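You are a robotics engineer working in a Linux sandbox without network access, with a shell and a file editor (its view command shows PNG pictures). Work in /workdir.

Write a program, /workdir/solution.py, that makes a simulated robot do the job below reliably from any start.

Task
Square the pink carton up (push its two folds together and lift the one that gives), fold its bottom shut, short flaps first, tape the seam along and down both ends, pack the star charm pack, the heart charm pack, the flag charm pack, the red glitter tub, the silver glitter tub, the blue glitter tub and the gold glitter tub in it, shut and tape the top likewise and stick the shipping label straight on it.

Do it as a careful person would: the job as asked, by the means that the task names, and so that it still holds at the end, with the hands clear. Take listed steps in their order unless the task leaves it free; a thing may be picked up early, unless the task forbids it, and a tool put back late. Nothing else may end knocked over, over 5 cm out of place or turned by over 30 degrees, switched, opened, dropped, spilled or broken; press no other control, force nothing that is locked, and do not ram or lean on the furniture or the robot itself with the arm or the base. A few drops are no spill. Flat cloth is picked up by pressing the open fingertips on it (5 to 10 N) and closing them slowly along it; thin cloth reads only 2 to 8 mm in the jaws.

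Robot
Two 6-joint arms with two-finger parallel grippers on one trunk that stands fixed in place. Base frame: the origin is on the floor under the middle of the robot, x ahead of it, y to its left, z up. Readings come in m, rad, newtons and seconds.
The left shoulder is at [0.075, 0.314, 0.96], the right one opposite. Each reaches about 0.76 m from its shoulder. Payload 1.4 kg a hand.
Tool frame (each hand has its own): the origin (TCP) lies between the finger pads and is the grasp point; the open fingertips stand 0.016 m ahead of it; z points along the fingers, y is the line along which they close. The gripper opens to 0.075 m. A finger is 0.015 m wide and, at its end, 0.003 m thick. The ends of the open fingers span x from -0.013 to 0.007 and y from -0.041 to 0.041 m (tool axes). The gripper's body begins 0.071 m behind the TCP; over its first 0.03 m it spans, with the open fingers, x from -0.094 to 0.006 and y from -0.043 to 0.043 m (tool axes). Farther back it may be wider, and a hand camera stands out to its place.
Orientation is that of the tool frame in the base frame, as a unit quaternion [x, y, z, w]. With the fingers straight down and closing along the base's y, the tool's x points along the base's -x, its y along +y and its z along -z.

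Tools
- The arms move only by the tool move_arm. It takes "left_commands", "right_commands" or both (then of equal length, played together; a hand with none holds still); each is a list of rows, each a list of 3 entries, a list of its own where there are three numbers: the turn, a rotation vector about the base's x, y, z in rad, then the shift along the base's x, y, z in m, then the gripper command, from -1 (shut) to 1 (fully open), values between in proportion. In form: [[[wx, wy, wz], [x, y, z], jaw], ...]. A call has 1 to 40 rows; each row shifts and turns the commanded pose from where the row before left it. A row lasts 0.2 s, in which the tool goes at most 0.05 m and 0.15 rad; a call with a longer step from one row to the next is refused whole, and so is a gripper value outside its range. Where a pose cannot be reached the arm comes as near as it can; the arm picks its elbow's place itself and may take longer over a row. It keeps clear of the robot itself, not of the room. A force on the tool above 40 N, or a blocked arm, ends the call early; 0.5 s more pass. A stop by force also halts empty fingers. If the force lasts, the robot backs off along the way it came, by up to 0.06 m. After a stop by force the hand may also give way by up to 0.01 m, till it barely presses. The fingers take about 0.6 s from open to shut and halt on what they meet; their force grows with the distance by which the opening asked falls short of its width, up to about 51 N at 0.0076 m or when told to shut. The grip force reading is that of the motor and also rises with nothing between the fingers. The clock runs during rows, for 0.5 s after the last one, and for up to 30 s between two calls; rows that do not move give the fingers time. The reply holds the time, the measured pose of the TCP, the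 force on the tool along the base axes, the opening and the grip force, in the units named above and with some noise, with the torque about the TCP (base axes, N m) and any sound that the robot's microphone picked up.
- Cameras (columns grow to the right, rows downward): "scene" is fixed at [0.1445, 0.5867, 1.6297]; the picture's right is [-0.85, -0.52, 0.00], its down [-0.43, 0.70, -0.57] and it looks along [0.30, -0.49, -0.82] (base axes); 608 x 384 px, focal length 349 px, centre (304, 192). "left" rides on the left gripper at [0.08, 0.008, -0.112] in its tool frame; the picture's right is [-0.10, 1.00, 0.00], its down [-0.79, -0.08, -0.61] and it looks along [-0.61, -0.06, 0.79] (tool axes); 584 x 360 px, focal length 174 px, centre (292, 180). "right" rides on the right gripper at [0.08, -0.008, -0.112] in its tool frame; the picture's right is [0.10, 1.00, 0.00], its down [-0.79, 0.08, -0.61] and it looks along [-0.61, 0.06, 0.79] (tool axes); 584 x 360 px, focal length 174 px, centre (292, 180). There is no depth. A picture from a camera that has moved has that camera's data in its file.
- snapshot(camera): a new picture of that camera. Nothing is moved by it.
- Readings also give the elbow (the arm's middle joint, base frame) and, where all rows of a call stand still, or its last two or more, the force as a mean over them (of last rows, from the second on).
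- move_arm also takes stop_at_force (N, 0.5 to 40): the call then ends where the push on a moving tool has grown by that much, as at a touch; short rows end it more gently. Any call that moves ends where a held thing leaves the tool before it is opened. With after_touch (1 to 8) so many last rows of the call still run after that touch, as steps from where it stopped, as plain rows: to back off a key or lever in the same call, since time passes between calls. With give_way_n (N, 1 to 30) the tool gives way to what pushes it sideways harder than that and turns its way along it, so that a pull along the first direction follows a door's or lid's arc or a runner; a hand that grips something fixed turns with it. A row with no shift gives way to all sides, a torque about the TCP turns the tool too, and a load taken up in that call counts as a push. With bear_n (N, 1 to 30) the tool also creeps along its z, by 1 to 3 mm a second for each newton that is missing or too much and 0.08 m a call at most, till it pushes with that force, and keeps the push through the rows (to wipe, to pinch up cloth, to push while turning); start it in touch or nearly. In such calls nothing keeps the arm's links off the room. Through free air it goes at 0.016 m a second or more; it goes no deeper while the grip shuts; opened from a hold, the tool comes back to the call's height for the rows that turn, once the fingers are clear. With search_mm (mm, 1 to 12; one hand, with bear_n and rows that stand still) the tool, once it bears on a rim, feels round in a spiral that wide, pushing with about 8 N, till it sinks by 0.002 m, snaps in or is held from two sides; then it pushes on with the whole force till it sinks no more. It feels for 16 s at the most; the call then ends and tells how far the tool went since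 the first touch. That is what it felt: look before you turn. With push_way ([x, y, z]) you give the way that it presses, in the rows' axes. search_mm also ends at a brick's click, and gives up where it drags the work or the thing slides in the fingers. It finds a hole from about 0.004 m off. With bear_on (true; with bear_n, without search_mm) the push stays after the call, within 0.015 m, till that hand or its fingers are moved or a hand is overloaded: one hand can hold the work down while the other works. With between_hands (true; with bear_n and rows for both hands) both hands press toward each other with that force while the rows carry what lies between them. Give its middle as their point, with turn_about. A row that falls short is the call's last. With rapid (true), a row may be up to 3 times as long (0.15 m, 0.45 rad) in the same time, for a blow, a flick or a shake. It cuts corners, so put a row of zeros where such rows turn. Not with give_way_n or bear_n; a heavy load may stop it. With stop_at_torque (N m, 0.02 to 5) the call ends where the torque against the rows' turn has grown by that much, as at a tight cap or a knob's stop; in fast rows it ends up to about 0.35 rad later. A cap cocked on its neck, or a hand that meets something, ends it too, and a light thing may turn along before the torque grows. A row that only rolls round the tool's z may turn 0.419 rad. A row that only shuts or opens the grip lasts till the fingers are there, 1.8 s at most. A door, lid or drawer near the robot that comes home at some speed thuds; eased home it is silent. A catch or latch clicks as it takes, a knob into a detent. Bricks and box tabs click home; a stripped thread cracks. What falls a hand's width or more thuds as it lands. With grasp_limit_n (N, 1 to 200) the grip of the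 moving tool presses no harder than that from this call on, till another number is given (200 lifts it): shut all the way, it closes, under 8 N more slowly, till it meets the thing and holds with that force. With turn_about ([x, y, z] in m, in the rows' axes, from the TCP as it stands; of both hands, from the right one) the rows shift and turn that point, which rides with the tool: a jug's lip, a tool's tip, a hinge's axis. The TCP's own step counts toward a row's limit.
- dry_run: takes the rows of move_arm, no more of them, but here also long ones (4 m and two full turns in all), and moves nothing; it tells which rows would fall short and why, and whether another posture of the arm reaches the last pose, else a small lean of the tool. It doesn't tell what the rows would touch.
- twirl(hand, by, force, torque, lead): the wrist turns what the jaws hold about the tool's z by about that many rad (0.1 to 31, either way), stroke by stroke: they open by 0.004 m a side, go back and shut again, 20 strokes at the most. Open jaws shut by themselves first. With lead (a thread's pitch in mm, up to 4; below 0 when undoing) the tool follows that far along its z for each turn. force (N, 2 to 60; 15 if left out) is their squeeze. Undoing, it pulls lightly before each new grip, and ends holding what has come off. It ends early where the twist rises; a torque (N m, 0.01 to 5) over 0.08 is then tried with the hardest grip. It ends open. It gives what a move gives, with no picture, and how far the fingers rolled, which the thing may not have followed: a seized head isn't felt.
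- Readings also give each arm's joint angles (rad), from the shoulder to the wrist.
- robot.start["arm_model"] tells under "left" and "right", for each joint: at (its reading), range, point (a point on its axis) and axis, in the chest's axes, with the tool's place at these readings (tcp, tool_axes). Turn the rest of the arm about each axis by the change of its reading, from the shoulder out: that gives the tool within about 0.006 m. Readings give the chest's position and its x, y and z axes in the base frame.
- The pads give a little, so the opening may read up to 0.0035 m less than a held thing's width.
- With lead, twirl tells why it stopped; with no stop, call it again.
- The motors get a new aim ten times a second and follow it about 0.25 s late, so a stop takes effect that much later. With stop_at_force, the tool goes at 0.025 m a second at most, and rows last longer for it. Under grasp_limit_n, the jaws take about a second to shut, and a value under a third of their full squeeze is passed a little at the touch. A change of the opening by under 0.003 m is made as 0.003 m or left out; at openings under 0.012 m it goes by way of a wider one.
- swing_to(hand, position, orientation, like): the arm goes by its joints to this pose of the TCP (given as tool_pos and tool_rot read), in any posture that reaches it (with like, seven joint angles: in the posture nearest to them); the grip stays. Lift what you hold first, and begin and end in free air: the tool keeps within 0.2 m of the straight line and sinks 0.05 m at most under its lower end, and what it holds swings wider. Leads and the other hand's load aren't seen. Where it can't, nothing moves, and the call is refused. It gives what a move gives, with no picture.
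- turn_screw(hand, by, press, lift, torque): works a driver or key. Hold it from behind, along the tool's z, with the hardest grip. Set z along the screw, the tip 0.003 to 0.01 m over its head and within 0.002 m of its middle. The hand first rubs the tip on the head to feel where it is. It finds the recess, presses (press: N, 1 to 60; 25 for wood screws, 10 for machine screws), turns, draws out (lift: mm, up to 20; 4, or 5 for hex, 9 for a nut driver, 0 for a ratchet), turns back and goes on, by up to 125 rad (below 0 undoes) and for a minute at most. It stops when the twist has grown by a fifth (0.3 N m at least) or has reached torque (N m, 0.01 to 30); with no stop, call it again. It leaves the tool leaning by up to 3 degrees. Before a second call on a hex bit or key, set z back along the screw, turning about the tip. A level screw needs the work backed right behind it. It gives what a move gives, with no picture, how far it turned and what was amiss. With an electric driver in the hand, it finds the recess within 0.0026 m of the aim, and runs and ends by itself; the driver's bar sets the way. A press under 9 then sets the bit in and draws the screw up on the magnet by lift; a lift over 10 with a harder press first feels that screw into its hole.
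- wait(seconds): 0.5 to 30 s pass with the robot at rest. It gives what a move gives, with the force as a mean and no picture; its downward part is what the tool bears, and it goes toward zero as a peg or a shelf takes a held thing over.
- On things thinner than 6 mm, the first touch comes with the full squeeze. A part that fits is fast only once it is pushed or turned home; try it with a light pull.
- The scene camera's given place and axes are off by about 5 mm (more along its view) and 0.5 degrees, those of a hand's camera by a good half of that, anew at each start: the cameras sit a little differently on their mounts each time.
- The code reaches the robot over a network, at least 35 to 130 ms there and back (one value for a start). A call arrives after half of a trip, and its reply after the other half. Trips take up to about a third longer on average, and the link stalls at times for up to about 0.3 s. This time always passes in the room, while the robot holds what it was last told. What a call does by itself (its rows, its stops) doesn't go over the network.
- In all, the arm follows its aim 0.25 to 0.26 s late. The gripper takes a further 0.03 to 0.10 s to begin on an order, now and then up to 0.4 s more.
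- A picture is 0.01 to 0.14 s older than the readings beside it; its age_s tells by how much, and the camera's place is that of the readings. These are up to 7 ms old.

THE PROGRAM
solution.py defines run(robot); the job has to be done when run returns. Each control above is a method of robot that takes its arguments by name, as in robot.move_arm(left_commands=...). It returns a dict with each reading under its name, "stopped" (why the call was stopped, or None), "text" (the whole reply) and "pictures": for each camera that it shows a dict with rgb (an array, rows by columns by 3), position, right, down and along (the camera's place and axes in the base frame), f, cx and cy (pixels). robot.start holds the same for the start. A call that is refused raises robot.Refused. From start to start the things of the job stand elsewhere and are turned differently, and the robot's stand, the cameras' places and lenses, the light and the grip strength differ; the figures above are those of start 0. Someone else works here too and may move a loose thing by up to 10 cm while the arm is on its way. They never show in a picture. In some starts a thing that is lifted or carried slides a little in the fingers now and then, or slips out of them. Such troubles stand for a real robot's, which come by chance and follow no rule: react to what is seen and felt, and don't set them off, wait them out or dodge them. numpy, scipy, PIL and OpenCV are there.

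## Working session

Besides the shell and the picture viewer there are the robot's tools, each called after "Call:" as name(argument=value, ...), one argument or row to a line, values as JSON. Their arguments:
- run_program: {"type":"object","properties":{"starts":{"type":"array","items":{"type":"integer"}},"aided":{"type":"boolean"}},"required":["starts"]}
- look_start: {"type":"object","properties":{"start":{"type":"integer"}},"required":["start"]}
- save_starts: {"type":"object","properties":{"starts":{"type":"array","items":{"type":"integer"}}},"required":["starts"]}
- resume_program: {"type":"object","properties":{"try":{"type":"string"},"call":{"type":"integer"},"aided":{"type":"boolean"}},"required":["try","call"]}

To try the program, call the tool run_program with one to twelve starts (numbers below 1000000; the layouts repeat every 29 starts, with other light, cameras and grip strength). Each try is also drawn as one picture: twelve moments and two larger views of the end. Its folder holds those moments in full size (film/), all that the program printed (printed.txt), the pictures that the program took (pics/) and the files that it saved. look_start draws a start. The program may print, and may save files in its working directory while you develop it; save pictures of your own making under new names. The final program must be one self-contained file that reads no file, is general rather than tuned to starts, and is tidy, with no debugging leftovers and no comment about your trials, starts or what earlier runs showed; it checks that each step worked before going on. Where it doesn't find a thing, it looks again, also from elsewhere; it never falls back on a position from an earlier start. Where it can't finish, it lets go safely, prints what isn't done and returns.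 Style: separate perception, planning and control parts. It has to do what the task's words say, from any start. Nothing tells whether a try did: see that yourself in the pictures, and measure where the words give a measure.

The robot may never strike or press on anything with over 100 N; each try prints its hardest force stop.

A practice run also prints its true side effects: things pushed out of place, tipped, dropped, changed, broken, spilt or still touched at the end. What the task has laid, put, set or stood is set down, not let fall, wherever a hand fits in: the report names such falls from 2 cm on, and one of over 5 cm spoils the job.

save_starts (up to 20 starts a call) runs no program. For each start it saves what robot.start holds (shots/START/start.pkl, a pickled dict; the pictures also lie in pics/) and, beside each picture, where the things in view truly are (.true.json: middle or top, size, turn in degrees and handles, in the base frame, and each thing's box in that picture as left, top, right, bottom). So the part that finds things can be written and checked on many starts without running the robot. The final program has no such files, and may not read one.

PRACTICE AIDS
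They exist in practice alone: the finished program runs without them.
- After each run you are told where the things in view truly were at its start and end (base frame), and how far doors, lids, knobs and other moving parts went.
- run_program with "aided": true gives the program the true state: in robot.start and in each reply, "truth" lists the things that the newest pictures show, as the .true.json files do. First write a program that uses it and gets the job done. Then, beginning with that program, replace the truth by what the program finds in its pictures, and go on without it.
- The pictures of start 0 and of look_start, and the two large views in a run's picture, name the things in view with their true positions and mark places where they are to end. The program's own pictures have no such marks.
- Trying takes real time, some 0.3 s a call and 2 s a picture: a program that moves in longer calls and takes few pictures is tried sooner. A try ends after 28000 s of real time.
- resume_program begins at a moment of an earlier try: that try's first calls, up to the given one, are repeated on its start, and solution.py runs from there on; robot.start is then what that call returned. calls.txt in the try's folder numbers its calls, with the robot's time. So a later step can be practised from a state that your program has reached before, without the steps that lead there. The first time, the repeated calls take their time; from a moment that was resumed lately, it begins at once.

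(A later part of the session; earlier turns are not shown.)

```bash
cd /workdir; cat prog/f_poses.py
```

```text
from e_routes import *

# ---------------------------------------------------------------------------------------------------------------------
# Planning: where the hands look from, and where things are put
# ---------------------------------------------------------------------------------------------------------------------

REST = {hand: frame((0.3, 0.42 * SIDE[hand], 0.98), pointing(0, 20)) for hand in HANDS}
# Joint values that show the flat carton under widely different turns of each wrist joint.
CALIBRATION = {"left": [(0.72, -0.03, 2.58, -0.67, 1.26, -1.58), (0.38, -0.25, 2.28, 0.17, 0.86, -0.66),
                        (0.14, 0.72, 1.28, 1.02, 0.6, 0.34), (1.02, 0.94, 1.03, 0.26, 1.57, 1.59),
                        (0.5, 0.13, 2.58, -0.6, 1.26, 1.69), (1.03, 0.69, 0.9, 1.17, 2.18, 0.06),
                        (1.14, 1.27, 0.67, 0.06, 2.15, -0.92)],
               "right": [(-0.32, 0.02, 2.58, -0.75, 1.69, -1.56), (-0.66, 0.07, 2.07, 0.48, 1.0, -0.82),
                         (-0.91, 0.63, 1.66, 0.93, 0.44, -0.46), (-0.12, 0.66, 1.41, 1.22, 1.03, 0.39),
                         (1.06, 0.61, 1.61, 0.93, 2.56, -0.74), (0.86, 0.36, 1.88, 0.77, 2.56, 1.1),
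                         (0.6, 0.0, 2.57, -0.64, 1.84, 1.56)]}
OVER_GOODS = [frame((x, 0.12, z), pointing(0, pitch)) for x, z, pitch in ((0.32, 0.92, 0), (0.46, 0.92, 12), (0.56, 0.93, 26))]
OVER_GUN = [frame((x, -0.56, 0.95), pointing(-20, pitch)) for x, pitch in ((0.36, 8), (0.5, 24))]
UNSURVEYED = FURNITURE + [Solid(frame(), (0.2, -1, 0), (1, 1, 0.83)), Solid(frame(), (0.6, -0.6, 0), (1, 0.1, 1.05))]
HOVER = 0.07 * Z
BRUSHING = -0.6


@dataclass
class Scene:
    """What is known of the table. `goods` holds what stands on it; `gun` is None while it is in the hand."""

    carton: Carton
    goods: dict
    gun: np.ndarray
    label: Thing
    front: float
    clutter: list
    packed: tuple = ()

    def solids(self, *without):
        """All obstacles but the named ones."""
        named = {"table": [TABLE_TOP], "carton": [self.carton.solid()], "gun": [] if self.gun is None else Gun.solids(self.gun)}
        named.update((kind, [thing.solid()]) for kind, thing in self.goods.items())
        return STAND + self.clutter + [solid for name in named if name not in without for solid in named[name]]

    def bench(self):
        """The place, within reach of both hands, at which the carton is worked on."""
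        return vec(np.clip(self.front + 0.17, 0.445, 0.5), -0.165)

    def working_room(self):
        """What the carton sweeps as it is turned round and over."""
        return [Solid(upright(self.bench(), 0), (-x, -y, 0), (x, y, 0.2)) for x, y in ((0.15, 0.13), (0.09, 0.165))]

    def missing(self):
        return [kind for kind in GOODS if kind not in self.goods and kind not in self.packed]


def room(hand, *poses):
    return min(ARMS[hand].solve(T)[1] for T in poses)


def spheres_at(hand, T, opening, load=()):
    return balls(hand, ARMS[hand].solve(T)[0], opening, load)


def swept(hand, poses, opening):
    """Boxes round those parts of a hand that come down among the things on the table."""
    low = [ball for T in poses for ball in spheres_at(hand, T, opening) if ball[2] - ball[3] < TABLE + 0.075]
    return [Solid(frame(ball[:3]), -ball[3] - vec(0, 0, 0.012), (ball[3], ball[3], 0.1)) for ball in low]


def merit(hand, poses, solids, opening, enough=0.012):
    """How comfortable poses are: 1 when they are well within reach and clear of the solids, under 0 when they are not.

    Down to BRUSHING, only the generous wrapping of the hand is in the way, not the hand itself.
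    """
    reach = room(hand, *poses) / 0.25 - 0.2
    if reach < 0:
        return reach - 10
    free = min(clearance(spheres_at(hand, T, opening), solids) for T in poses) / enough + 0.4
    return min(reach, 1) * min(free, 1) if free > 0 else free


def eye(target, distance, R):
    """The pose in which a hand's camera sees a point from a distance, clear of its own fingers."""
    return frame(np.asarray(target) - R @ (vec(0.08, 0, -0.112) + distance * vec(-sin(12), 0, cos(12))), R)


def vantage(hand, carton, solids):
    """A pose from which a hand sees the whole carton from its own side."""
    target = np.vstack(carton.parts()).mean(0)
    options = [eye(target, distance, pointing(-SIDE[hand] * yaw, pitch))
               for distance in (0.38, 0.42, 0.34) for pitch in (35, 45, 25) for yaw in (60, 50, 70, 40)]
    return max(options, key=lambda T: merit(hand, [T], solids, 0.075, 0.06))


def opening_for(thing):
    return min(2 * thing.kind.half + 0.024, 0.075)


def hover(T):
    """Above a grasp, and for a slanting one somewhat nearer."""
    return shifted(T, HOVER - 0.02 * T[:3, 2] * [1, 1, 0])


def comfort(hand, thing, T, solids):
    return merit(hand, [T, hover(T)], solids, opening_for(thing))


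def best_grasp(hand, thing, solids):
    """The most comfortable way to take a thing from above by two opposite sides, and its merit.

    Far things are taken with the hand slanting, nearer than by their middle, and if need be a little askew.
    """
    yaws = sorted(wrap(thing.yaw + np.arange(0, 360, thing.kind.symmetry or 15)), key=lambda yaw: abs(yaw + 25 * SIDE[hand]))
    best = -np.inf, None
    for pitch, askew, worth in ((12, 0, 1), (0, 0, 1), (24, 0, 1), (-15, 0, 1), (36, 0, 0.95), (44, 0, 0.9), (50, 0, 0.8),
                                (50, 12, 0.5), (50, -12, 0.5)):
        short = (thing.kind.half - 0.016) * (pitch > 45)
        for yaw in yaws:
            if best[0] < worth:
                T = upright(thing.place, yaw + askew) @ frame((-short, 0, 0.0225), pointing(0, pitch))
                value = comfort(hand, thing, T, solids)
                best = max(best, (min(value, value * worth), T), key=lambda option: option[0])
    return best[::-1]


def best_release(hand, thing, grasp, places, solids, fits):
    """Where among the places a thing held in a grasp is best set down: the thing as it then stands, and the pose."""
    held, best = inv(upright(thing.place, thing.yaw)) @ grasp, (0.0, None, None)
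    for rank, place in enumerate(places):
        worth = 1 - 0.5 * rank / len(places)
        for turn in (0, 20, -20, 40, -40, 60, -60):
            there, T = Thing(thing.kind, place, thing.yaw + turn), upright(place, thing.yaw + turn) @ held
            if best[0] < worth and (value := worth * comfort(hand, there, T, solids)) > best[0]:
                best = max(best, (value * fits(there), there, T), key=lambda option: option[0])
    return best[1:]


def stowing_grasp(thing, solids):
    """The best grasp in which the right hand leans over a thing nearly as it has to inside the carton, and its merit."""
    best = -np.inf, None
    for slack, worth in ((0, 1), (6, 0.8), (-6, 0.8), (11, 0.5), (-11, 0.5)):
        for yaw in thing.yaw + np.arange(0, 360, thing.kind.symmetry or 15):
            if best[0] < worth:
                T = upright(thing.place, yaw) @ frame(Stowage.grip(thing.kind) * Z, pointing(0, slack - Stowage.SLOTS[thing.kind][3]))
                value = comfort("right", thing, T, solids)
                best = max(best, (min(value, value * worth), T), key=lambda option: option[0])
    return best[::-1]


def footprint(thing):
    return np.array([[*thing.place, TABLE + 0.02, thing.kind.half * (1.3 if thing.kind.symmetry else 1)]])


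def free_places(thing, scene, wanted, keep_out):
    """Places on the table with room round them, from the nearest to the one wanted on."""
    places = grid((scene.front + 0.055, -0.1), (scene.front + 0.37, 0.45), TABLE + 0.02, 0.015).reshape(-1, 3)
    size = footprint(thing)[0, 3]
    free = np.min([solid.distance(places) for solid in scene.solids("table", thing.kind)], 0) - size
    allowed = np.min([solid.distance(places) for solid in keep_out], 0) > size + 0.008
    cost = np.linalg.norm(places[:, :2] - wanted, axis=1) + 10 * (0.03 - free).clip(0)
    return [places[k, :2] for k in np.argsort(cost) if allowed[k] and free[k] > 0.01][:60]


def gun_grip(way):
    """The tool in the gun's frame: for carrying with a given pitch, or for taping with the camera over the roll."""
    return frame((-0.055, Gun.HANDLE_Y, -0.006), pointing(180, -28) if way == "taping" else pointing(0, way))


def gun_merit(G, way, scene):
    T = G @ gun_grip(way)
    return merit("right", [T, hover(T)], scene.solids("table", "gun"), 0.06)


def gun_berth(scene, way, taping, keep_out):
    """A place to which the gun can be carried in a grip, out of the way, and if asked for, be taken up for taping."""
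    solids, best = scene.solids("table", "gun") + keep_out, (0.1, None)
    dispenser = Solid(upright((scene.front + 0.27, scene.gun[1, 3] - 0.15), 0), (0, -1, 0), (1, 0, 0.1))
    for x, y, yaw in itertools.product(np.arange(0.03, 0.2, 0.02), np.arange(-0.8, -0.42, 0.02), range(-10, 60, 5)):
        G = upright((scene.front + x, y), yaw, Gun.HEIGHT) @ inv(frame(gun_grip(0)[:3, 3] * [1, 1, 0]))
        if room("right", G @ gun_grip("taping" if taping else way)) > 0.2:
            value = min(clearance(Gun.spheres(G), solids + [dispenser]) / 0.03, 1 - 0.3 * gap(G, scene.gun)[0])
            if value > best[0]:
                value *= min(gun_merit(G, grip, scene) for grip in (way, "taping")[:1 + taping])
                best = (value, G) if value > best[0] else best
    return best[1]


# ---------------------------------------------------------------------------------------------------------------------
# Planning: the hands on the carton
# ---------------------------------------------------------------------------------------------------------------------


def fingertip(p, R, at=(0.0, 0.0)):
    """The pose that brings a point of the fingertips' end to p."""
    return frame(p, R) @ frame(-TIP - vec(*at, 0))


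def touching(p, normal, R):
    """The pose in which the shut fingertips touch a surface at p."""
    return fingertip(p - min((TIP_CORNERS - TIP) @ R.T @ normal) * normal, R)


class Folds:
    """Poses at the two folds of the lying carton, by y and z across it; the right fingers cradle theirs as it rises."""

    LEFT, RIGHT, CRADLE, ARM = LONG / 2 + 0.002, -LONG / 2 - SHORT - 0.002, 0.05, SHORT + 0.002

    def __init__(self, carton):
        self.frame = upright(carton.place, carton.yaw + 90)
        self.across, self.hinge = self.frame[:3, 1], vec(-LONG / 2, 0.003)
        self.x, self.pitch, self.ease = np.interp(carton.place[0], [0.35, 0.5], [0.03, -0.02]), 20.0, 0.0
        while self.pitch < 40 and room("left", shifted(self.left(), HOVER)) < 0.25:
            self.pitch += 2
        while self.ease < 1.2 and room("right", shifted(self.right(), HOVER), self.lifting(60)[0]) < 0.12:
            self.ease += 0.1

    def left(self):
        """The left fingertip on the table beside its fold."""
        return self.frame @ fingertip((self.x, self.LEFT + 0.01, 0), pointing(15, self.pitch, -38), (0.007, -0.003))

    def right(self, y=RIGHT - 0.012, z=0.005, angle=0.0):
        """The corner of the right hand's lower finger at a point: to begin with, as high as the notch in the fold."""
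        risen = ramp(angle, 25, 75)
        R = pointing((12 - 8 * self.ease) * (1 - risen), 25 + 2 * self.ease - 10 * risen * (1 - self.ease), self.roll(angle))
        return self.frame @ fingertip((self.x, y, z), R, (-0.008, -self.CRADLE / 2))

    def roll(self, angle):
        return np.interp(angle, [20, 60, 90, 145], vec(35, 45, 45, 20) - self.ease * vec(9, 7, 0, 0))

    def room(self):
        """What the two hands take up beside the folds."""
        return swept("left", [self.left(), shifted(self.left(), 0.02 * self.across)], 0) + \
            swept("right", [self.right(), shifted(self.right(), -0.02 * self.across)], self.CRADLE)

    def feel(self, T):
        """Takes the place of the hinge from the pose in which the right finger touches its fold."""
        fold = apply(inv(self.frame) @ T, TIP + [-0.008, -self.CRADLE / 2, 0])[1:]
        self.hinge = fold + self.ARM * vec(cos(2), -sin(2))

    def lifting(self, angle, out=0.0):
        """The right hand's pose and push when its wall stands at an angle to the table."""
        fold = self.hinge + self.ARM * vec(-cos(angle), sin(angle))
        risen, roll = ramp(angle, 25, 75), self.roll(angle)
        depth = risen * self.CRADLE / 2 / np.tan(np.radians(max(angle, 90) / 2)) - out
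        p = fold + depth * vec(sin(roll), -cos(roll)) - ramp(angle, 60, 90) * self.CRADLE / 2 * vec(cos(roll), sin(roll))
        way = unit(vec(0, *(self.hinge + [LONG, 0] - fold)) if angle <= 100 else vec(0, 0.3, -1))
        return self.right(*p, angle), self.frame[:3, :3] @ way * np.interp(angle, [12, 30, 60, 100, 110], [20, 10, 4, 4, 6])


FLAP_GRIP = frame((-0.055, 0, 0), axes(X, y=-Z))


def upper_flap_grip(carton):
    """Poses in which the right hand takes the near flap of the lying carton's upper wall and bends it up."""
    edge = apply(carton.flap("left"), (0, 0, FLAP))
    R = rot(Z, carton.yaw + 90) @ rot(Y, 50) @ FLAP_GRIP[:3, :3]
    around = frame(edge + 0.018 * R[:, 2] - 0.02 * R[:, 1], R)
    return backed(around, 0.06), around, frame(edge + 0.02 * R[:, 2] + rot(Z, carton.yaw + 90) @ vec(0.012, 0, 0.05), R)


def standing_grip(carton, flare, inward, rise):
    """The hand on that same flap, now the standing carton's right one."""
    hinge = carton.frame() @ frame((0, inward - SHORT / 2 - BOARD / 2, 0.003 + rise))
    return hinge @ frame(R=rot(Z, -90) @ rot(Y, 90 + flare)) @ FLAP_GRIP


def partway(carton, goal, s):
    return replace(carton, place=carton.place + s * (goal.place - carton.place), yaw=carton.yaw + s * (goal.yaw - carton.yaw))


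def hinge_axes(carton, side):
    """A wall's outward normal, and the direction along it that leads away from the robot."""
    F = carton.flap(side, 0)
    return F[:3, 1], F[:3, 0] * np.sign(F[0, 0])


def on_flap(carton, side, angle, R, reach, along, out=0.0):
    """The shut fingertips on a flap's outer face, so far from its hinge and so far along it."""
    F = carton.flap(side, angle)
    return touching(apply(F, (0, BOARD / 2 + out, reach)) + along * hinge_axes(carton, side)[1], F[:3, 1], R)


def ramping(carton, side, angle, out=0.0):
    """The sloping flank of the right hand's shut fingers on the edge of a short flap: it bears down on it steeply."""
    normal, along = hinge_axes(carton, side)
    R = axes(-Z + 0.36 * (along + normal), x=normal - 0.25 * along * (side == "near"))
    F, flank = carton.flap(side, angle), R @ vec(-sin(43), 0, -cos(43))
    up = flank / np.linalg.norm(flank - (flank @ along) * along) if flank @ F[:3, 1] < 0 else F[:3, 2]
    lift = BOARD / 2 + out + max(0, -0.015 * R[:, 0] @ F[:3, 1])
    return fingertip(apply(F, (0, lift, FLAP - 0.001)) - 0.011 * up, R, (-0.008, 0))


def overbending(carton, hand, angle, out=0.0):
    """A hand's shut fingertips on the short flap at its own side; the hand leans further where it has far to reach."""
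    side, lean, forward, offset = ("near", 0.65, 0.53, 0.025) if hand == "left" else ("far", 0.47, 0.32, 0.01)
    normal, along = hinge_axes(carton, side)
    skew = 0.3 if hand == "left" else 0.55 * ramp(angle, 85, 10) * carton.floored
    for ease in np.arange(0, 0.5, 0.02):
        R = axes(-Z - (lean + ease * ramp(angle, 130, 70)) * normal + (forward + ease) * along, x=normal - skew * along)
        T = on_flap(carton, side, angle, R, 0.065, offset, out)
        if room(hand, T) > 0.25:
            break
    return T


def between_flaps(carton, height, across=-0.025, lean=22):
    """The right hand's fingertips in the gap between the short flaps, opening toward them."""
    return carton.frame() @ fingertip((0, across, height), axes(vec(0, sin(lean), -cos(lean)), x=-Y))


def flap_grip(carton, angle, off=0.0):
    """The left hand gripping the long flap at its side by the near end."""
    F, along = carton.flap("left", angle), carton.frame()[:3, 0]
    z = sin(66) * along - cos(66) * F[:3, 2]
    return frame(apply(F, (0.05 + off) * Z) - (0.088 + 0.3 * off) * along, axes(z, x=-along))


def flap_push(carton, side, angle, rest):
    """The force that holds a long flap at an angle against the spring of its crease."""
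    return -carton.flap(side, angle)[:3, 1] * np.clip(0.17 * (angle - rest), 0, 0.06 * max(angle, 0) + 1.2)


def least_pitch(hand, pose, lowest, enough=0.22):
    """The least pitch, from the lowest on, at which a hand has room in pose(pitch)."""
    return next((pitch for pitch in np.arange(lowest, lowest + 24, 1.5) if room(hand, pose(pitch)) > enough), lowest + 24)


def pressing(carton, side, angle, out=0.0):
    """A hand's shut fingertips on the long flap at its own side."""
    def pose(pitch):
        R = pointing(carton.yaw - 25, pitch) if side == "left" else pointing(carton.yaw + 15, pitch, np.interp(angle, [0, 90], [42, 35]))
        return on_flap(carton, side, angle, R, np.interp(angle, [40, 90], [0.063, 0.055]), -0.02, out)

    return pose(least_pitch(side, pose, np.interp(angle, [35, 90], [52, 40]) if side == "left" else 20))


def astride(carton, angle, height=0.0):
    """The left hand's pose and opening when its fingertips bear on both long flaps near their near ends."""
    span = SHORT + BOARD * (1 + cos(angle))
    opening = min(0.075, span - 2 * 0.057 * sin(angle))
    reach = min(FLAP, (span - opening) / 2 / sin(angle))

    def pose(pitch):
        return carton.frame() @ fingertip((-0.075, 0, reach * cos(angle) + BOARD / 2 + height), pointing(-8, pitch), (0.007, 0))

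    return pose(least_pitch("left", pose, 37)), opening


def steadying(carton, height=0.0):
    """The left hand's shut fingertips on the shut end, beside the tape's way."""
    def pose(pitch):
        return carton.frame() @ touching(vec(-0.025, 0.055, BOARD / 2 + height), Z, pointing(-43, pitch, 0, -47))

    return pose(least_pitch("left", pose, 47))


class Seam:
    """The roller's way up the far wall, along the seam and down the near wall.

    A station is (along, height, the gun's tilt, the slope of the surface, the share of the force), in the carton's frame.
    The roller is drawn over the near edge without force, since the soft wrist would snap off it.
    """

    END, TOP, TAIL = LONG / 2 + BOARD + 0.01, BOARD / 2 + 0.01, -0.054
    READY, START = (END + 0.045, 0.0, 74, 90, 0), (END, TAIL, 76, 90, 1)
    RISE = [(END, -0.028, 74, 90, 1), (END, -0.006, 72, 90, 1), (END - 0.003, TOP - 0.005, 71, 45, 1),
            (END - 0.02, TOP, 70, 0, 1), (0.07, TOP, 70, 0, 1), (0.04, TOP, 68, 0, 1)]
    RUN = [(0.0, TOP, 58, 0, 1), (-0.04, TOP, 47, 0, 1), (-0.075, TOP, 39, 0, 1), (-0.106, TOP, 36, 0, 1)]
    FALL = [(0.004 - END, TOP, 36, 0, 0.25), (-0.004 - END, TOP - 0.005, 36, -45, 0), (-0.003 - END, -0.005, 36, -90, 0),
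            (-END, -0.005, 36, -90, 1), (-END, -0.03, 38, -90, 1), (-END, TAIL, 40, -90, 1)]
    CUT = [(-LONG / 2 - BOARD - 0.01, -0.054, tilt, -90, 1) for tilt in (50, 58, 65, 72)]

    def __init__(self, carton):
        self.frame = carton.frame()

    def normal(self, station):
        return self.frame[:3, :3] @ vec(sin(station[3]), 0, cos(station[3]))

    def gun(self, station, out=0.0):
        G = self.frame @ frame((station[0], 0, station[1]), rot(Y, station[2]) @ rot(X, 90)) @ frame(-Gun.ROLLER)
        return shifted(G, out * self.normal(station))

    def miss(self, station, G):
        """How far the roller of a gun is from a station."""
        return apply(G, Gun.ROLLER) - apply(self.gun(station), Gun.ROLLER)

    def feel(self, station, G):
        """Shifts the way to where the roller has met the surface; returns by how much."""
        miss = self.miss(station, G) @ self.normal(station)
        self.frame = shifted(self.frame, miss * self.normal(station))
        return miss


class Pinch:
    """Both hands' shut fingertips on opposite walls of the carton that stands bottom up: on its sides or on its ends.

    On the ends the tips lie on with their whole edge, whose friction is enough to tilt the lifted carton.
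    """

    CARRIED = 46.0

    def __init__(self, ends):
        self.ends = ends
        self.normals = {hand: SIDE[hand] * (-X if ends else Y) for hand in HANDS}
        middle, half = (vec(0, -0.004, -0.038), LONG / 2) if ends else (vec(-0.055, 0, -0.02), SHORT / 2)
        self.middle, self.half = middle, half + BOARD

    def facing(self, hand, yaw, tilt):
        if self.ends:
            lean = 42 if hand == "left" else np.interp(yaw, [-85, -55], [38, 27])
            return pointing(yaw + 90, np.interp(tilt, [0, self.CARRIED, 90], [58, 58 - self.CARRIED, 28]), -SIDE[hand] * lean)
        if hand == "left":
            return pointing(yaw, 55, np.interp(yaw, [-58, -20], [-17, -38]), -45)
        return pointing(yaw, np.interp(yaw, [-58, -20], [-10, 25]), 32, 20)

    def poses(self, carton, out=0.0, tilt=0.0, lift=0.0):
        """The hands' poses and outward normals, with the carton tilted away from the robot on its farther lower edge."""
        edge = frame((0, SHORT / 2 + BOARD, -carton.depth()))
        F = shifted(carton.frame() @ edge @ frame(R=rot(X, -tilt)) @ inv(edge), lift * Z)
        return {hand: (touching(apply(F, self.middle + (self.half + out) * normal), F[:3, :3] @ normal,
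                                self.facing(hand, carton.yaw, tilt)), F[:3, :3] @ normal) for hand, normal in self.normals.items()}


def flaring(carton, hand, angle, off=0.0):
    """A hand's shut fingertips on the inner face of the short flap at its own side, and the push that bends it out."""
    side = "near" if hand == "left" else "far"

    def pose(pitch, F):
        point = apply(F, (0, -BOARD / 2 - off, 0.06)) - 0.01 * hinge_axes(carton, side)[1]
        return touching(point, -F[:3, 1], pointing(carton.yaw + 90 - 25 * (hand == "left"), pitch))

    pitch = least_pitch(hand, lambda pitch: shifted(pose(pitch, carton.flap(side, 15)), 0.045 * Z), 27 if hand == "left" else 15)
    F = carton.flap(side, angle)
    return pose(pitch, F), F[:3, 1] * (0 if off else 1 - 0.06 * angle)


class Stowage:
    """How the goods lie in the carton, in one layer, and how the right hand gets them there between the walls.

    A slot is (x, y, yaw, the hand's lean along the carton, its lean across it), in the carton's frame.
    """

    SLOTS = dict(zip(GOODS, [(-0.067, 0.034, -10, 22, 14), (0.068, 0.031, 12, 18, 14), (0.001, 0.033, 12, 5, 14),
                             (-0.083, -0.023, 0, 22, 0), (0.083, -0.023, 0, 22, 0), (-0.034, -0.022, 0, 15, 0),
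                             (0.034, -0.021, 0, 8, 2)]))
    FLOOR = 2 * BOARD

    @staticmethod
    def grip(kind):
        return 0.025 if kind.symmetry else 0.029

    @classmethod
    def way(cls, carton, kind):
        """Poses from above the flaps down to where the thing is let go."""
        x, y, yaw, lean, roll = cls.SLOTS[kind]
        stations = ((0.8 * x, 0, 0.19), 14), ((0.85 * x, 0.3 * y, 0.09), max(roll, 5)), ((x, 0.9 * y, 0.045), roll), ((x, y, 0.006), roll)
        floor = upright(carton.place, carton.yaw, TABLE + cls.FLOOR + cls.grip(kind))
        return [floor @ frame(p, rot(Z, yaw) @ rot(X, across) @ pointing(180 * (x > 0), -lean)) for p, across in stations]
```

```bash
cd /workdir; cut -c1-200 runs/053_start10/printed.txt | head -120
```

```text
   flag charm pack [1] (406,246) s0.87 err(-3,0) 0 z0.753 t0
   flag charm pack [2] (389,64) s0.82 err(-3,-1) 0 z0.753 t0
   flag charm pack [3] (390,69) s0.69 err(-2,4) 3 z0.753 t0
   carton [4, 5] (502,-171) y-82 l-2 f(2,-14,-25,-28) a0.87 n171 err(-1,2,1) -0.3 | C(579,-160,792) y-82 t90 btf=-16 bw=92 ltf=-26 lw=88 rtf=-27
== 17 pack the flag charm pack: t=711.0 call 630
   red glitter tub [6] (572,170) s0.88 err(-4,1) 0 z0.758 t0
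   red glitter tub [7] (389,61) s0.64 err(-3,-3) 0 z0.758 t0
   red glitter tub [8] (391,64) s0.94 err(-1,0) 0 z0.758 t0
   carton [9, 10] (503,-173) y-82 l-2 f(2,-14,-24,-29) a0.86 n156 err(0,0,1) -0.5 | C(579,-160,792) y-82 t90 btf=-16 bw=92 ltf=-26 lw=88 rtf=-27
== 18 pack the red glitter tub: t=767.6 call 663
   silver glitter tub [11] (390,153) s0.98 err(-1,2) 0 z0.758 t0
   carton [12, 13] (503,-171) y-82 l-2 f(3,-14,-23,-25) a0.87 n150 err(-1,2,1) -0.2 | C(579,-160,792) y-82 t90 btf=-16 bw=92 ltf=-26 rtf=-27 rw=88
== 19 pack the silver glitter tub: t=797.6 call 681
   blue glitter tub [14] (657,224) s0.81 err(-5,2) 0 z0.758 t0
   blue glitter tub [15] (396,75) s0.77 err(-3,-1) 0 z0.758 t0
   blue glitter tub [16] (399,77) s0.93 err(0,1) 0 z0.758 t0
   carton [17, 18] (503,-173) y-82 l-2 f(2,-14,-24,-25) a0.87 n179 err(0,0,1) -0.5 | C(579,-160,792) y-82 t90 btf=-16 bw=92 ltf=-26 lw=88 rtf=-27
== 20 pack the blue glitter tub: t=854.7 call 714
   gold glitter tub [19] (538,246) s0.91 err(-4,1) 0 z0.758 t0
   gold glitter tub [20] (391,78) s0.80 err(-4,0) 0 z0.758 t0
   gold glitter tub [21] (394,80) s0.91 err(-1,2) 0 z0.758 t0
   carton [22, 23] (503,-172) y-82 l-2 f(2,-14,-23,-26) a0.89 n192 err(0,1,1) -0.3 | C(579,-160,792) y-82 t90 btf=-16 bw=92 ltf=-26 rtf=-27 rw=88
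== 21 pack the gold glitter tub: t=903.8 call 747
[908] fold_short_flaps:86 l(502,-8,908) e(5,-3,5) F(-5,3,1) w0 r(533,-337,899) e(0,-1,-4) F(7,-1,1) w0 | C(579,-160,792) y-82 t90 ltf=-26 lw=88 rbf=90 rtf=-27 rw=88
[909] fold_short_flaps:89 l(502,-23,913) e(2,1,1) F(-3,4,-1) w0 r(530,-314,913) e(1,1,-1) F(6,-3,1) w0 | C(579,-160,793) y-82 t90 btf=-16 ltf=-19 lw=88 rtf=-14 rw=88
[910] fold_short_flaps:89 l(504,-38,917) e(0,3,0) F(-4,6,1) w0 r(526,-300,918) e(0,-2,-1) F(6,-2,1) w0 | C(579,-161,792) y-82 t90 btf=-16 ltf=-8 lw=88 rtf=-3 rw=88
[911] fold_short_flaps:89 l(502,-56,913) e(-4,3,-4) F(-5,7,0) w0 r(525,-282,919) e(2,-2,0) F(7,-2,1) w0 | C(579,-161,792) y-82 t90 btf=-16 ltf=7 lw=88 rtf=11 rw=88
[912] fold_short_flaps:89 l(509,-76,911) e(-1,1,-1) F(-6,7,0) w0 r(518,-264,914) e(-2,-1,0) F(6,-3,1) w0 | C(579,-161,792) y-82 t90 btf=-16 ltf=25 lw=88 rtf=27 rw=88
[914] fold_short_flaps:89 l(512,-92,900) e(-1,1,-1) F(-6,8,2) w0 r(516,-248,904) e(-1,-1,0) F(5,-3,1) w0 | C(579,-161,792) y-82 t90 btf=-16 ltf=41 lw=88 rtf=42 rw=88
[915] fold_short_flaps:89 l(513,-104,887) e(-1,0,-1) F(-7,8,2) w0 r(515,-236,890) e(-1,-1,1) F(3,-3,2) w0 | C(579,-161,792) y-82 t90 btf=-16 ltf=56 lw=88 rtf=58 rw=88
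[916] fold_short_flaps:89 l(514,-110,875) e(-1,1,1) F(0,2,5) w0 r(513,-227,875) e(-1,0,1) F(2,-3,2) w0 | C(579,-161,792) y-82 t90 btf=-16 bw=92 ltf=70 lw=88 rtf=72 rw=88
[917] fold_short_flaps:89 l(515,-112,857) e(-1,2,-2) F(-2,5,5) w0 r(516,-227,863) e(2,-3,4) F(0,-7,5) w0 | C(579,-161,792) y-82 t90 btf=-16 lbf=90 ltf=90 lw=88 rtf=84 rw=88
[918] fold_short_flaps:89 l(516,-112,840) e(-1,3,-3) F(-2,5,4) w0 r(517,-226,846) e(3,-2,2) F(-1,-7,5) w0 | C(579,-161,792) y-82 t90 lbf=90 ltf=107 lw=88 rbf=90 rtf=101 rw=88
[919] fold_short_flaps:89 l(518,-112,824) e(2,-2,-3) F(2,-1,1) w0 r(517,-223,830) e(3,6,2) F(1,-3,5) w0 | C(579,-160,792) y-82 t90 lbf=90 ltf=121 lw=88 rbf=90 rtf=115 rw=88
[920] fold_short_flaps:89 l(517,-112,816) e(3,-8,1) F(6,-6,0) w0 r(515,-225,819) e(-1,10,2) F(-1,2,4) w0 | C(579,-160,792) y-82 t90 fbf=90 lbf=90 ltf=127 lw=88 rbf=90 rtf=122 rw=88
[922] fold_short_flaps:91 l(503,-35,920) e(0,2,-6) F(5,-4,0) w0 r(529,-304,928) e(2,-2,0) F(-6,1,-1) w0 | C(579,-160,792) y-82 t90 btf=-16 ltf=67 lw=88 rtf=63 rw=88
   carton [24, 25, 26] (500,-174) y-83 l-2 f(3,-12,74,73) a0.81 n250 err(-3,-2,1) -0.7 | C(579,-160,792) y-82 t90 bbf=90 btf=-16 bw=92 lbf=90 ltf=67 lw=88 rbf=90 rtf=63 rw=88
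     left=-0     right=-17     near=66     far=62   carton [24, 25, 26] (501,-174) y-83 l-2 f(3,-12,66,62) a0.79 n245 err(-3,-2,1) -0.7 | C(579,-160,792) y-82 t90 bbf=90 btf=-16 bw=92 lbf=90 ltf=67 lw
     left=1     right=-17     near=66     far=62== 22 fold the top's short flaps: t=926.3 call 779
[930] spread:100 r(470,-179,870) e(0,-1,0) F(0,0,2) w45 | C(579,-160,792) y-82 t90 bbf=90 btf=-16 bw=92 ltf=67 lw=88 rbf=90 rtf=63 rw=88
[932] spread:101 r(472,-178,865) e(2,0,-1) F(1,0,2) w70 | C(579,-160,792) y-82 t90 bbf=90 btf=-16 bw=92 ltf=67 lw=88 rbf=90 rtf=63 rw=88
[934] spread:102 r(465,-182,818) e(-4,-4,-5) F(3,3,6) w62 | C(572,-162,800) y-82 t90 bbf=90 btf=-14 bw=92 lbf=90 ltf=111 rbf=90 rtf=102 rw=88
[938] spread:105 r(476,-193,826) e(-4,-4,-3) F(-6,0,-3) w62 | C(543,-107,807) y-40 t91 bbf=90 btf=-13 bw=92 lbf=90 ltf=110 lw=88 rbf=90 rtf=101 rw=88
[939] spread:106 r(476,-191,820) e(-4,-3,-2) F(-6,0,-1) w62 | C(542,-106,801) y-39 t90 bbf=90 btf=-13 bw=92 lbf=90 ltf=110 lw=88 rbf=90 rtf=101 rw=88
   carton [27, 28] (496,-169) y-39 l-2 f(0,-14,105,105) a0.69 n145 err(0,-2,-8) 0.1 | C(542,-106,801) y-39 t90 bbf=90 btf=-13 bw=92 fbf=90 lbf=90 ltf=110 lw=88 rbf=90 rtf=101 rw=88
   carton [27, 28] (496,-169) y-39 l-2 f(0,-14,105,105) a0.68 n142 err(0,-2,-8) 0.2 | C(542,-106,801) y-39 t90 bbf=90 btf=-13 bw=92 fbf=90 lbf=90 ltf=110 lw=88 rbf=90 rtf=101 rw=88
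[944] start_long_flap:116 l(473,-52,892) e(-1,1,-1) F(-1,1,1) w45 | C(542,-106,801) y-39 t90 btf=-13 bw=92 fbf=90 lbf=90 ltf=110 rbf=90 rtf=102
[946] start_long_flap:117 l(475,-54,896) e(1,-2,2) F(0,0,2) w45 | C(542,-106,801) y-39 t90 btf=-13 bw=92 fbf=90 lbf=90 ltf=110 rbf=90 rtf=102
[948] grip:28 l(476,-54,897) e(2,-1,3) F(-2,2,1) w2 | C(542,-105,801) y-39 t90 btf=-13 bw=92 fbf=90 lbf=90 ltf=110 rbf=90 rtf=102
[949] start_long_flap:120 l(465,-65,895) e(0,-3,3) F(-4,6,3) w3 | C(541,-107,801) y-37 t91 btf=-12 bw=92 fbf=90 ftf=12 lbf=90 ltf=110 rbf=90 rtf=101
[950] start_long_flap:120 l(459,-75,891) e(0,-3,4) F(-3,5,3) w3 | C(541,-108,802) y-37 t91 btf=-12 bw=92 fbf=90 ftf=28 lbf=90 ltf=110 rbf=90 rtf=102
[952] start_long_flap:120 l(457,-80,889) e(5,0,9) F(2,7,7) w3 | C(553,-101,810) y-32 t94 btf=-12 bw=92 fbf=90 ftf=33 ltf=111 lw=88 rbf=90 rtf=103
[954] start_long_flap:122 r(469,-211,944) e(5,-1,-4) F(1,0,-2) w38 | C(567,-97,843) y-31 t107 btf=-15 bw=92 ftf=25 lbf=90 ltf=87 lw=88 rtf=79
[957] start_long_flap:125 l(447,-85,874) e(0,0,4) F(-1,2,4) w3 | C(548,-98,805) y-31 t95 btf=-15 bw=92 fbf=90 ftf=54 lbf=90 ltf=89 lw=88 rtf=86
[958] start_long_flap:125 l(444,-86,859) e(0,3,-2) F(0,3,4) w3 | C(544,-97,798) y-31 t92 btf=-15 bw=92 fbf=90 ftf=69 lbf=90 ltf=89 lw=88 rtf=88
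[960] start_long_flap:127 l(461,-73,887) e(5,2,3) F(2,-1,-2) w3 | C(550,-96,802) y-32 t92 btf=-15 bw=92 fbf=90 ftf=35 lbf=90 ltf=88 lw=88 rtf=82
[962] let_go:34 l(458,-74,882) e(3,2,-2) F(1,-1,-2) w27 | C(550,-95,793) y-32 t90 btf=-15 bw=92 fbf=90 ftf=32 lbf=90 ltf=88 lw=88 rtf=82
[963] let_go:35 l(421,-92,932) e(1,0,-1) F(0,1,-4) w27 | C(550,-95,793) y-32 t90 btf=-15 bw=92 fbf=90 ftf=32 lbf=90 ltf=88 lw=88 rtf=82
   carton [29, 30, 31] (510,-161) y-33 l-2 f(35,-16,86,86) a0.75 n225 err(0,0,0) -0.9 | C(550,-95,793) y-32 t90 btf=-15 bw=92 fbf=90 ftf=32 lbf=90 ltf=88 lw=88 rtf=82 rw=88
   carton [29, 30, 31] (510,-162) y-33 l-2 f(35,-14,86,86) a0.75 n227 err(0,-1,0) -1.0 | C(550,-95,793) y-32 t90 btf=-15 bw=92 fbf=90 ftf=32 lbf=90 ltf=88 lw=88 rtf=82 rw=88
     left=32     right=-18== 23 start the top's first long flap: t=967.9 call 824
[972] fold_long_flaps:137 l(514,-86,915) e(-4,2,-2) F(-1,0,2) w0 r(422,-259,908) e(-3,1,1) F(-1,0,2) w0 | C(550,-95,793) y-32 t90 btf=-15 bw=92 ftf=32 ltf=88 lw=88 rtf=82 rw=88
[973] fold_long_flaps:139 l(508,-105,908) e(0,-2,1) F(-3,6,1) w0 r(439,-232,917) e(-2,1,0) F(-6,-1,-1) w0 | C(550,-94,792) y-32 t90 btf=-7 bw=92 ftf=35 ltf=88 lw=88 rtf=82 rw=88
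[974] fold_long_flaps:139 l(509,-114,903) e(5,-5,3) F(-4,5,1) w0 r(445,-223,917) e(-2,1,-2) F(-6,-2,0) w0 | C(550,-94,792) y-32 t90 bw=92 ftf=43 ltf=88 lw=88 rtf=84 rw=88
[975] fold_long_flaps:139 l(504,-120,894) e(3,-4,4) F(-3,6,4) w0 r(450,-222,917) e(1,-1,-1) F(-7,-1,1) w0 | C(550,-94,792) y-32 t90 btf=5 bw=92 ftf=54 ltf=89 lw=88 rtf=86 rw=88
[976] fold_long_flaps:139 l(500,-126,882) e(2,-6,4) F(-3,2,6) w0 r(451,-221,917) e(2,0,-1) F(0,-2,0) w0 | C(550,-94,792) y-32 t90 btf=5 bw=92 ftf=68 ltf=89 lw=88 rtf=87 rw=88
[978] fold_long_flaps:139 l(496,-120,863) e(-2,2,-3) F(-3,2,5) w0 r(453,-221,919) e(4,0,1) F(-5,0,0) w0 | C(546,-83,792) y-31 t90 bw=92 ftf=87 ltf=90 lw=88 rtf=89 rw=88
[978] fold_long_flaps:139 l(497,-120,859) e(-1,2,-1) F(-4,4,9) w0 r(453,-221,919) e(3,0,1) F(3,-1,0) w0 | C(546,-83,792) y-31 t90 bw=92 ftf=90 ltf=90 lw=88 rtf=90 rw=88
[980] fold_long_flaps:143 l(495,-122,858) e(-2,1,-2) F(1,0,14) w0 r(457,-206,914) e(-2,1,0) F(-5,-2,0) w0 | C(546,-83,792) y-31 t90 btf=14 bw=92 ftf=90 ltf=90 lw=88 rtf=90 rw=88
[981] fold_long_flaps:143 l(495,-122,858) e(-3,1,-2) F(2,-1,14) w0 r(461,-192,903) e(-7,0,-2) F(-6,-4,4) w0 | C(546,-83,792) y-31 t90 btf=30 bw=92 ftf=90 ltf=90 lw=88 rtf=90 rw=88
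[982] fold_long_flaps:143 l(495,-122,858) e(-3,1,-2) F(1,0,12) w0 r(468,-181,893) e(-5,3,0) F(-8,-3,6) w0 | C(546,-83,792) y-31 t90 btf=48 bw=92 ftf=90 ltf=90 lw=88 rtf=90 rw=88
[983] fold_long_flaps:143 l(495,-121,858) e(-2,1,-2) F(2,-3,14) w0 r(473,-175,882) e(-3,4,2) F(-4,0,7) w0 | C(546,-83,792) y-31 t90 btf=62 bw=92 ftf=90 ltf=90 lw=88 rtf=90 rw=88
[984] fold_long_flaps:143 l(496,-121,858) e(-2,1,-2) F(2,-2,14) w0 r(476,-174,870) e(-1,5,1) F(-3,1,7) w0 | C(546,-83,792) y-31 t90 btf=77 bw=92 ftf=90 ltf=90 lw=88 rtf=90 rw=88
[985] fold_long_flaps:143 l(496,-120,858) e(-1,2,-2) F(-5,3,11) w0 r(477,-175,860) e(1,2,1) F(-3,4,6) w0 | C(546,-83,792) y-31 t90 btf=89 bw=92 ftf=90 ltf=90 lw=88 rtf=90 rw=88
[987] fold_long_flaps:147 l(526,-74,923) e(1,3,-6) F(6,-4,0) w0 r(452,-221,925) e(2,-1,-3) F(5,0,-1) w0 | C(546,-83,793) y-31 t90 btf=44 bw=92 ftf=52 ltf=89 lw=88 rtf=88 rw=88
   carton [32, 33, 34] (508,-151) y-32 l-2 f(63,45,88,88) a0.75 n244 err(1,-2,0) -0.8 | C(546,-83,793) y-31 t90 btf=44 bw=92 ftf=52 ltf=89 lw=88 rtf=88 rw=88
   carton [32, 33, 34] (508,-150) y-32 l-2 f(59,44,88,88) a0.73 n240 err(1,-1,0) -0.8 | C(546,-83,793) y-31 t90 btf=44 bw=92 ftf=52 ltf=89 lw=88 rtf=88 rw=88
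     left=54     right=43   carton [32, 33, 34] (508,-151) y-32 l-2 f(53,45,88,88) a0.76 n240 err(0,-2,0) -0.9 | C(546,-83,793) y-31 t90 btf=44 bw=92 ftf=52 ltf=89 lw=88 rtf=88 rw=88
     left=54     right=43== 24 fold the top's long flaps: t=992.1 call 858
                                                                                                                                                                                                        
```

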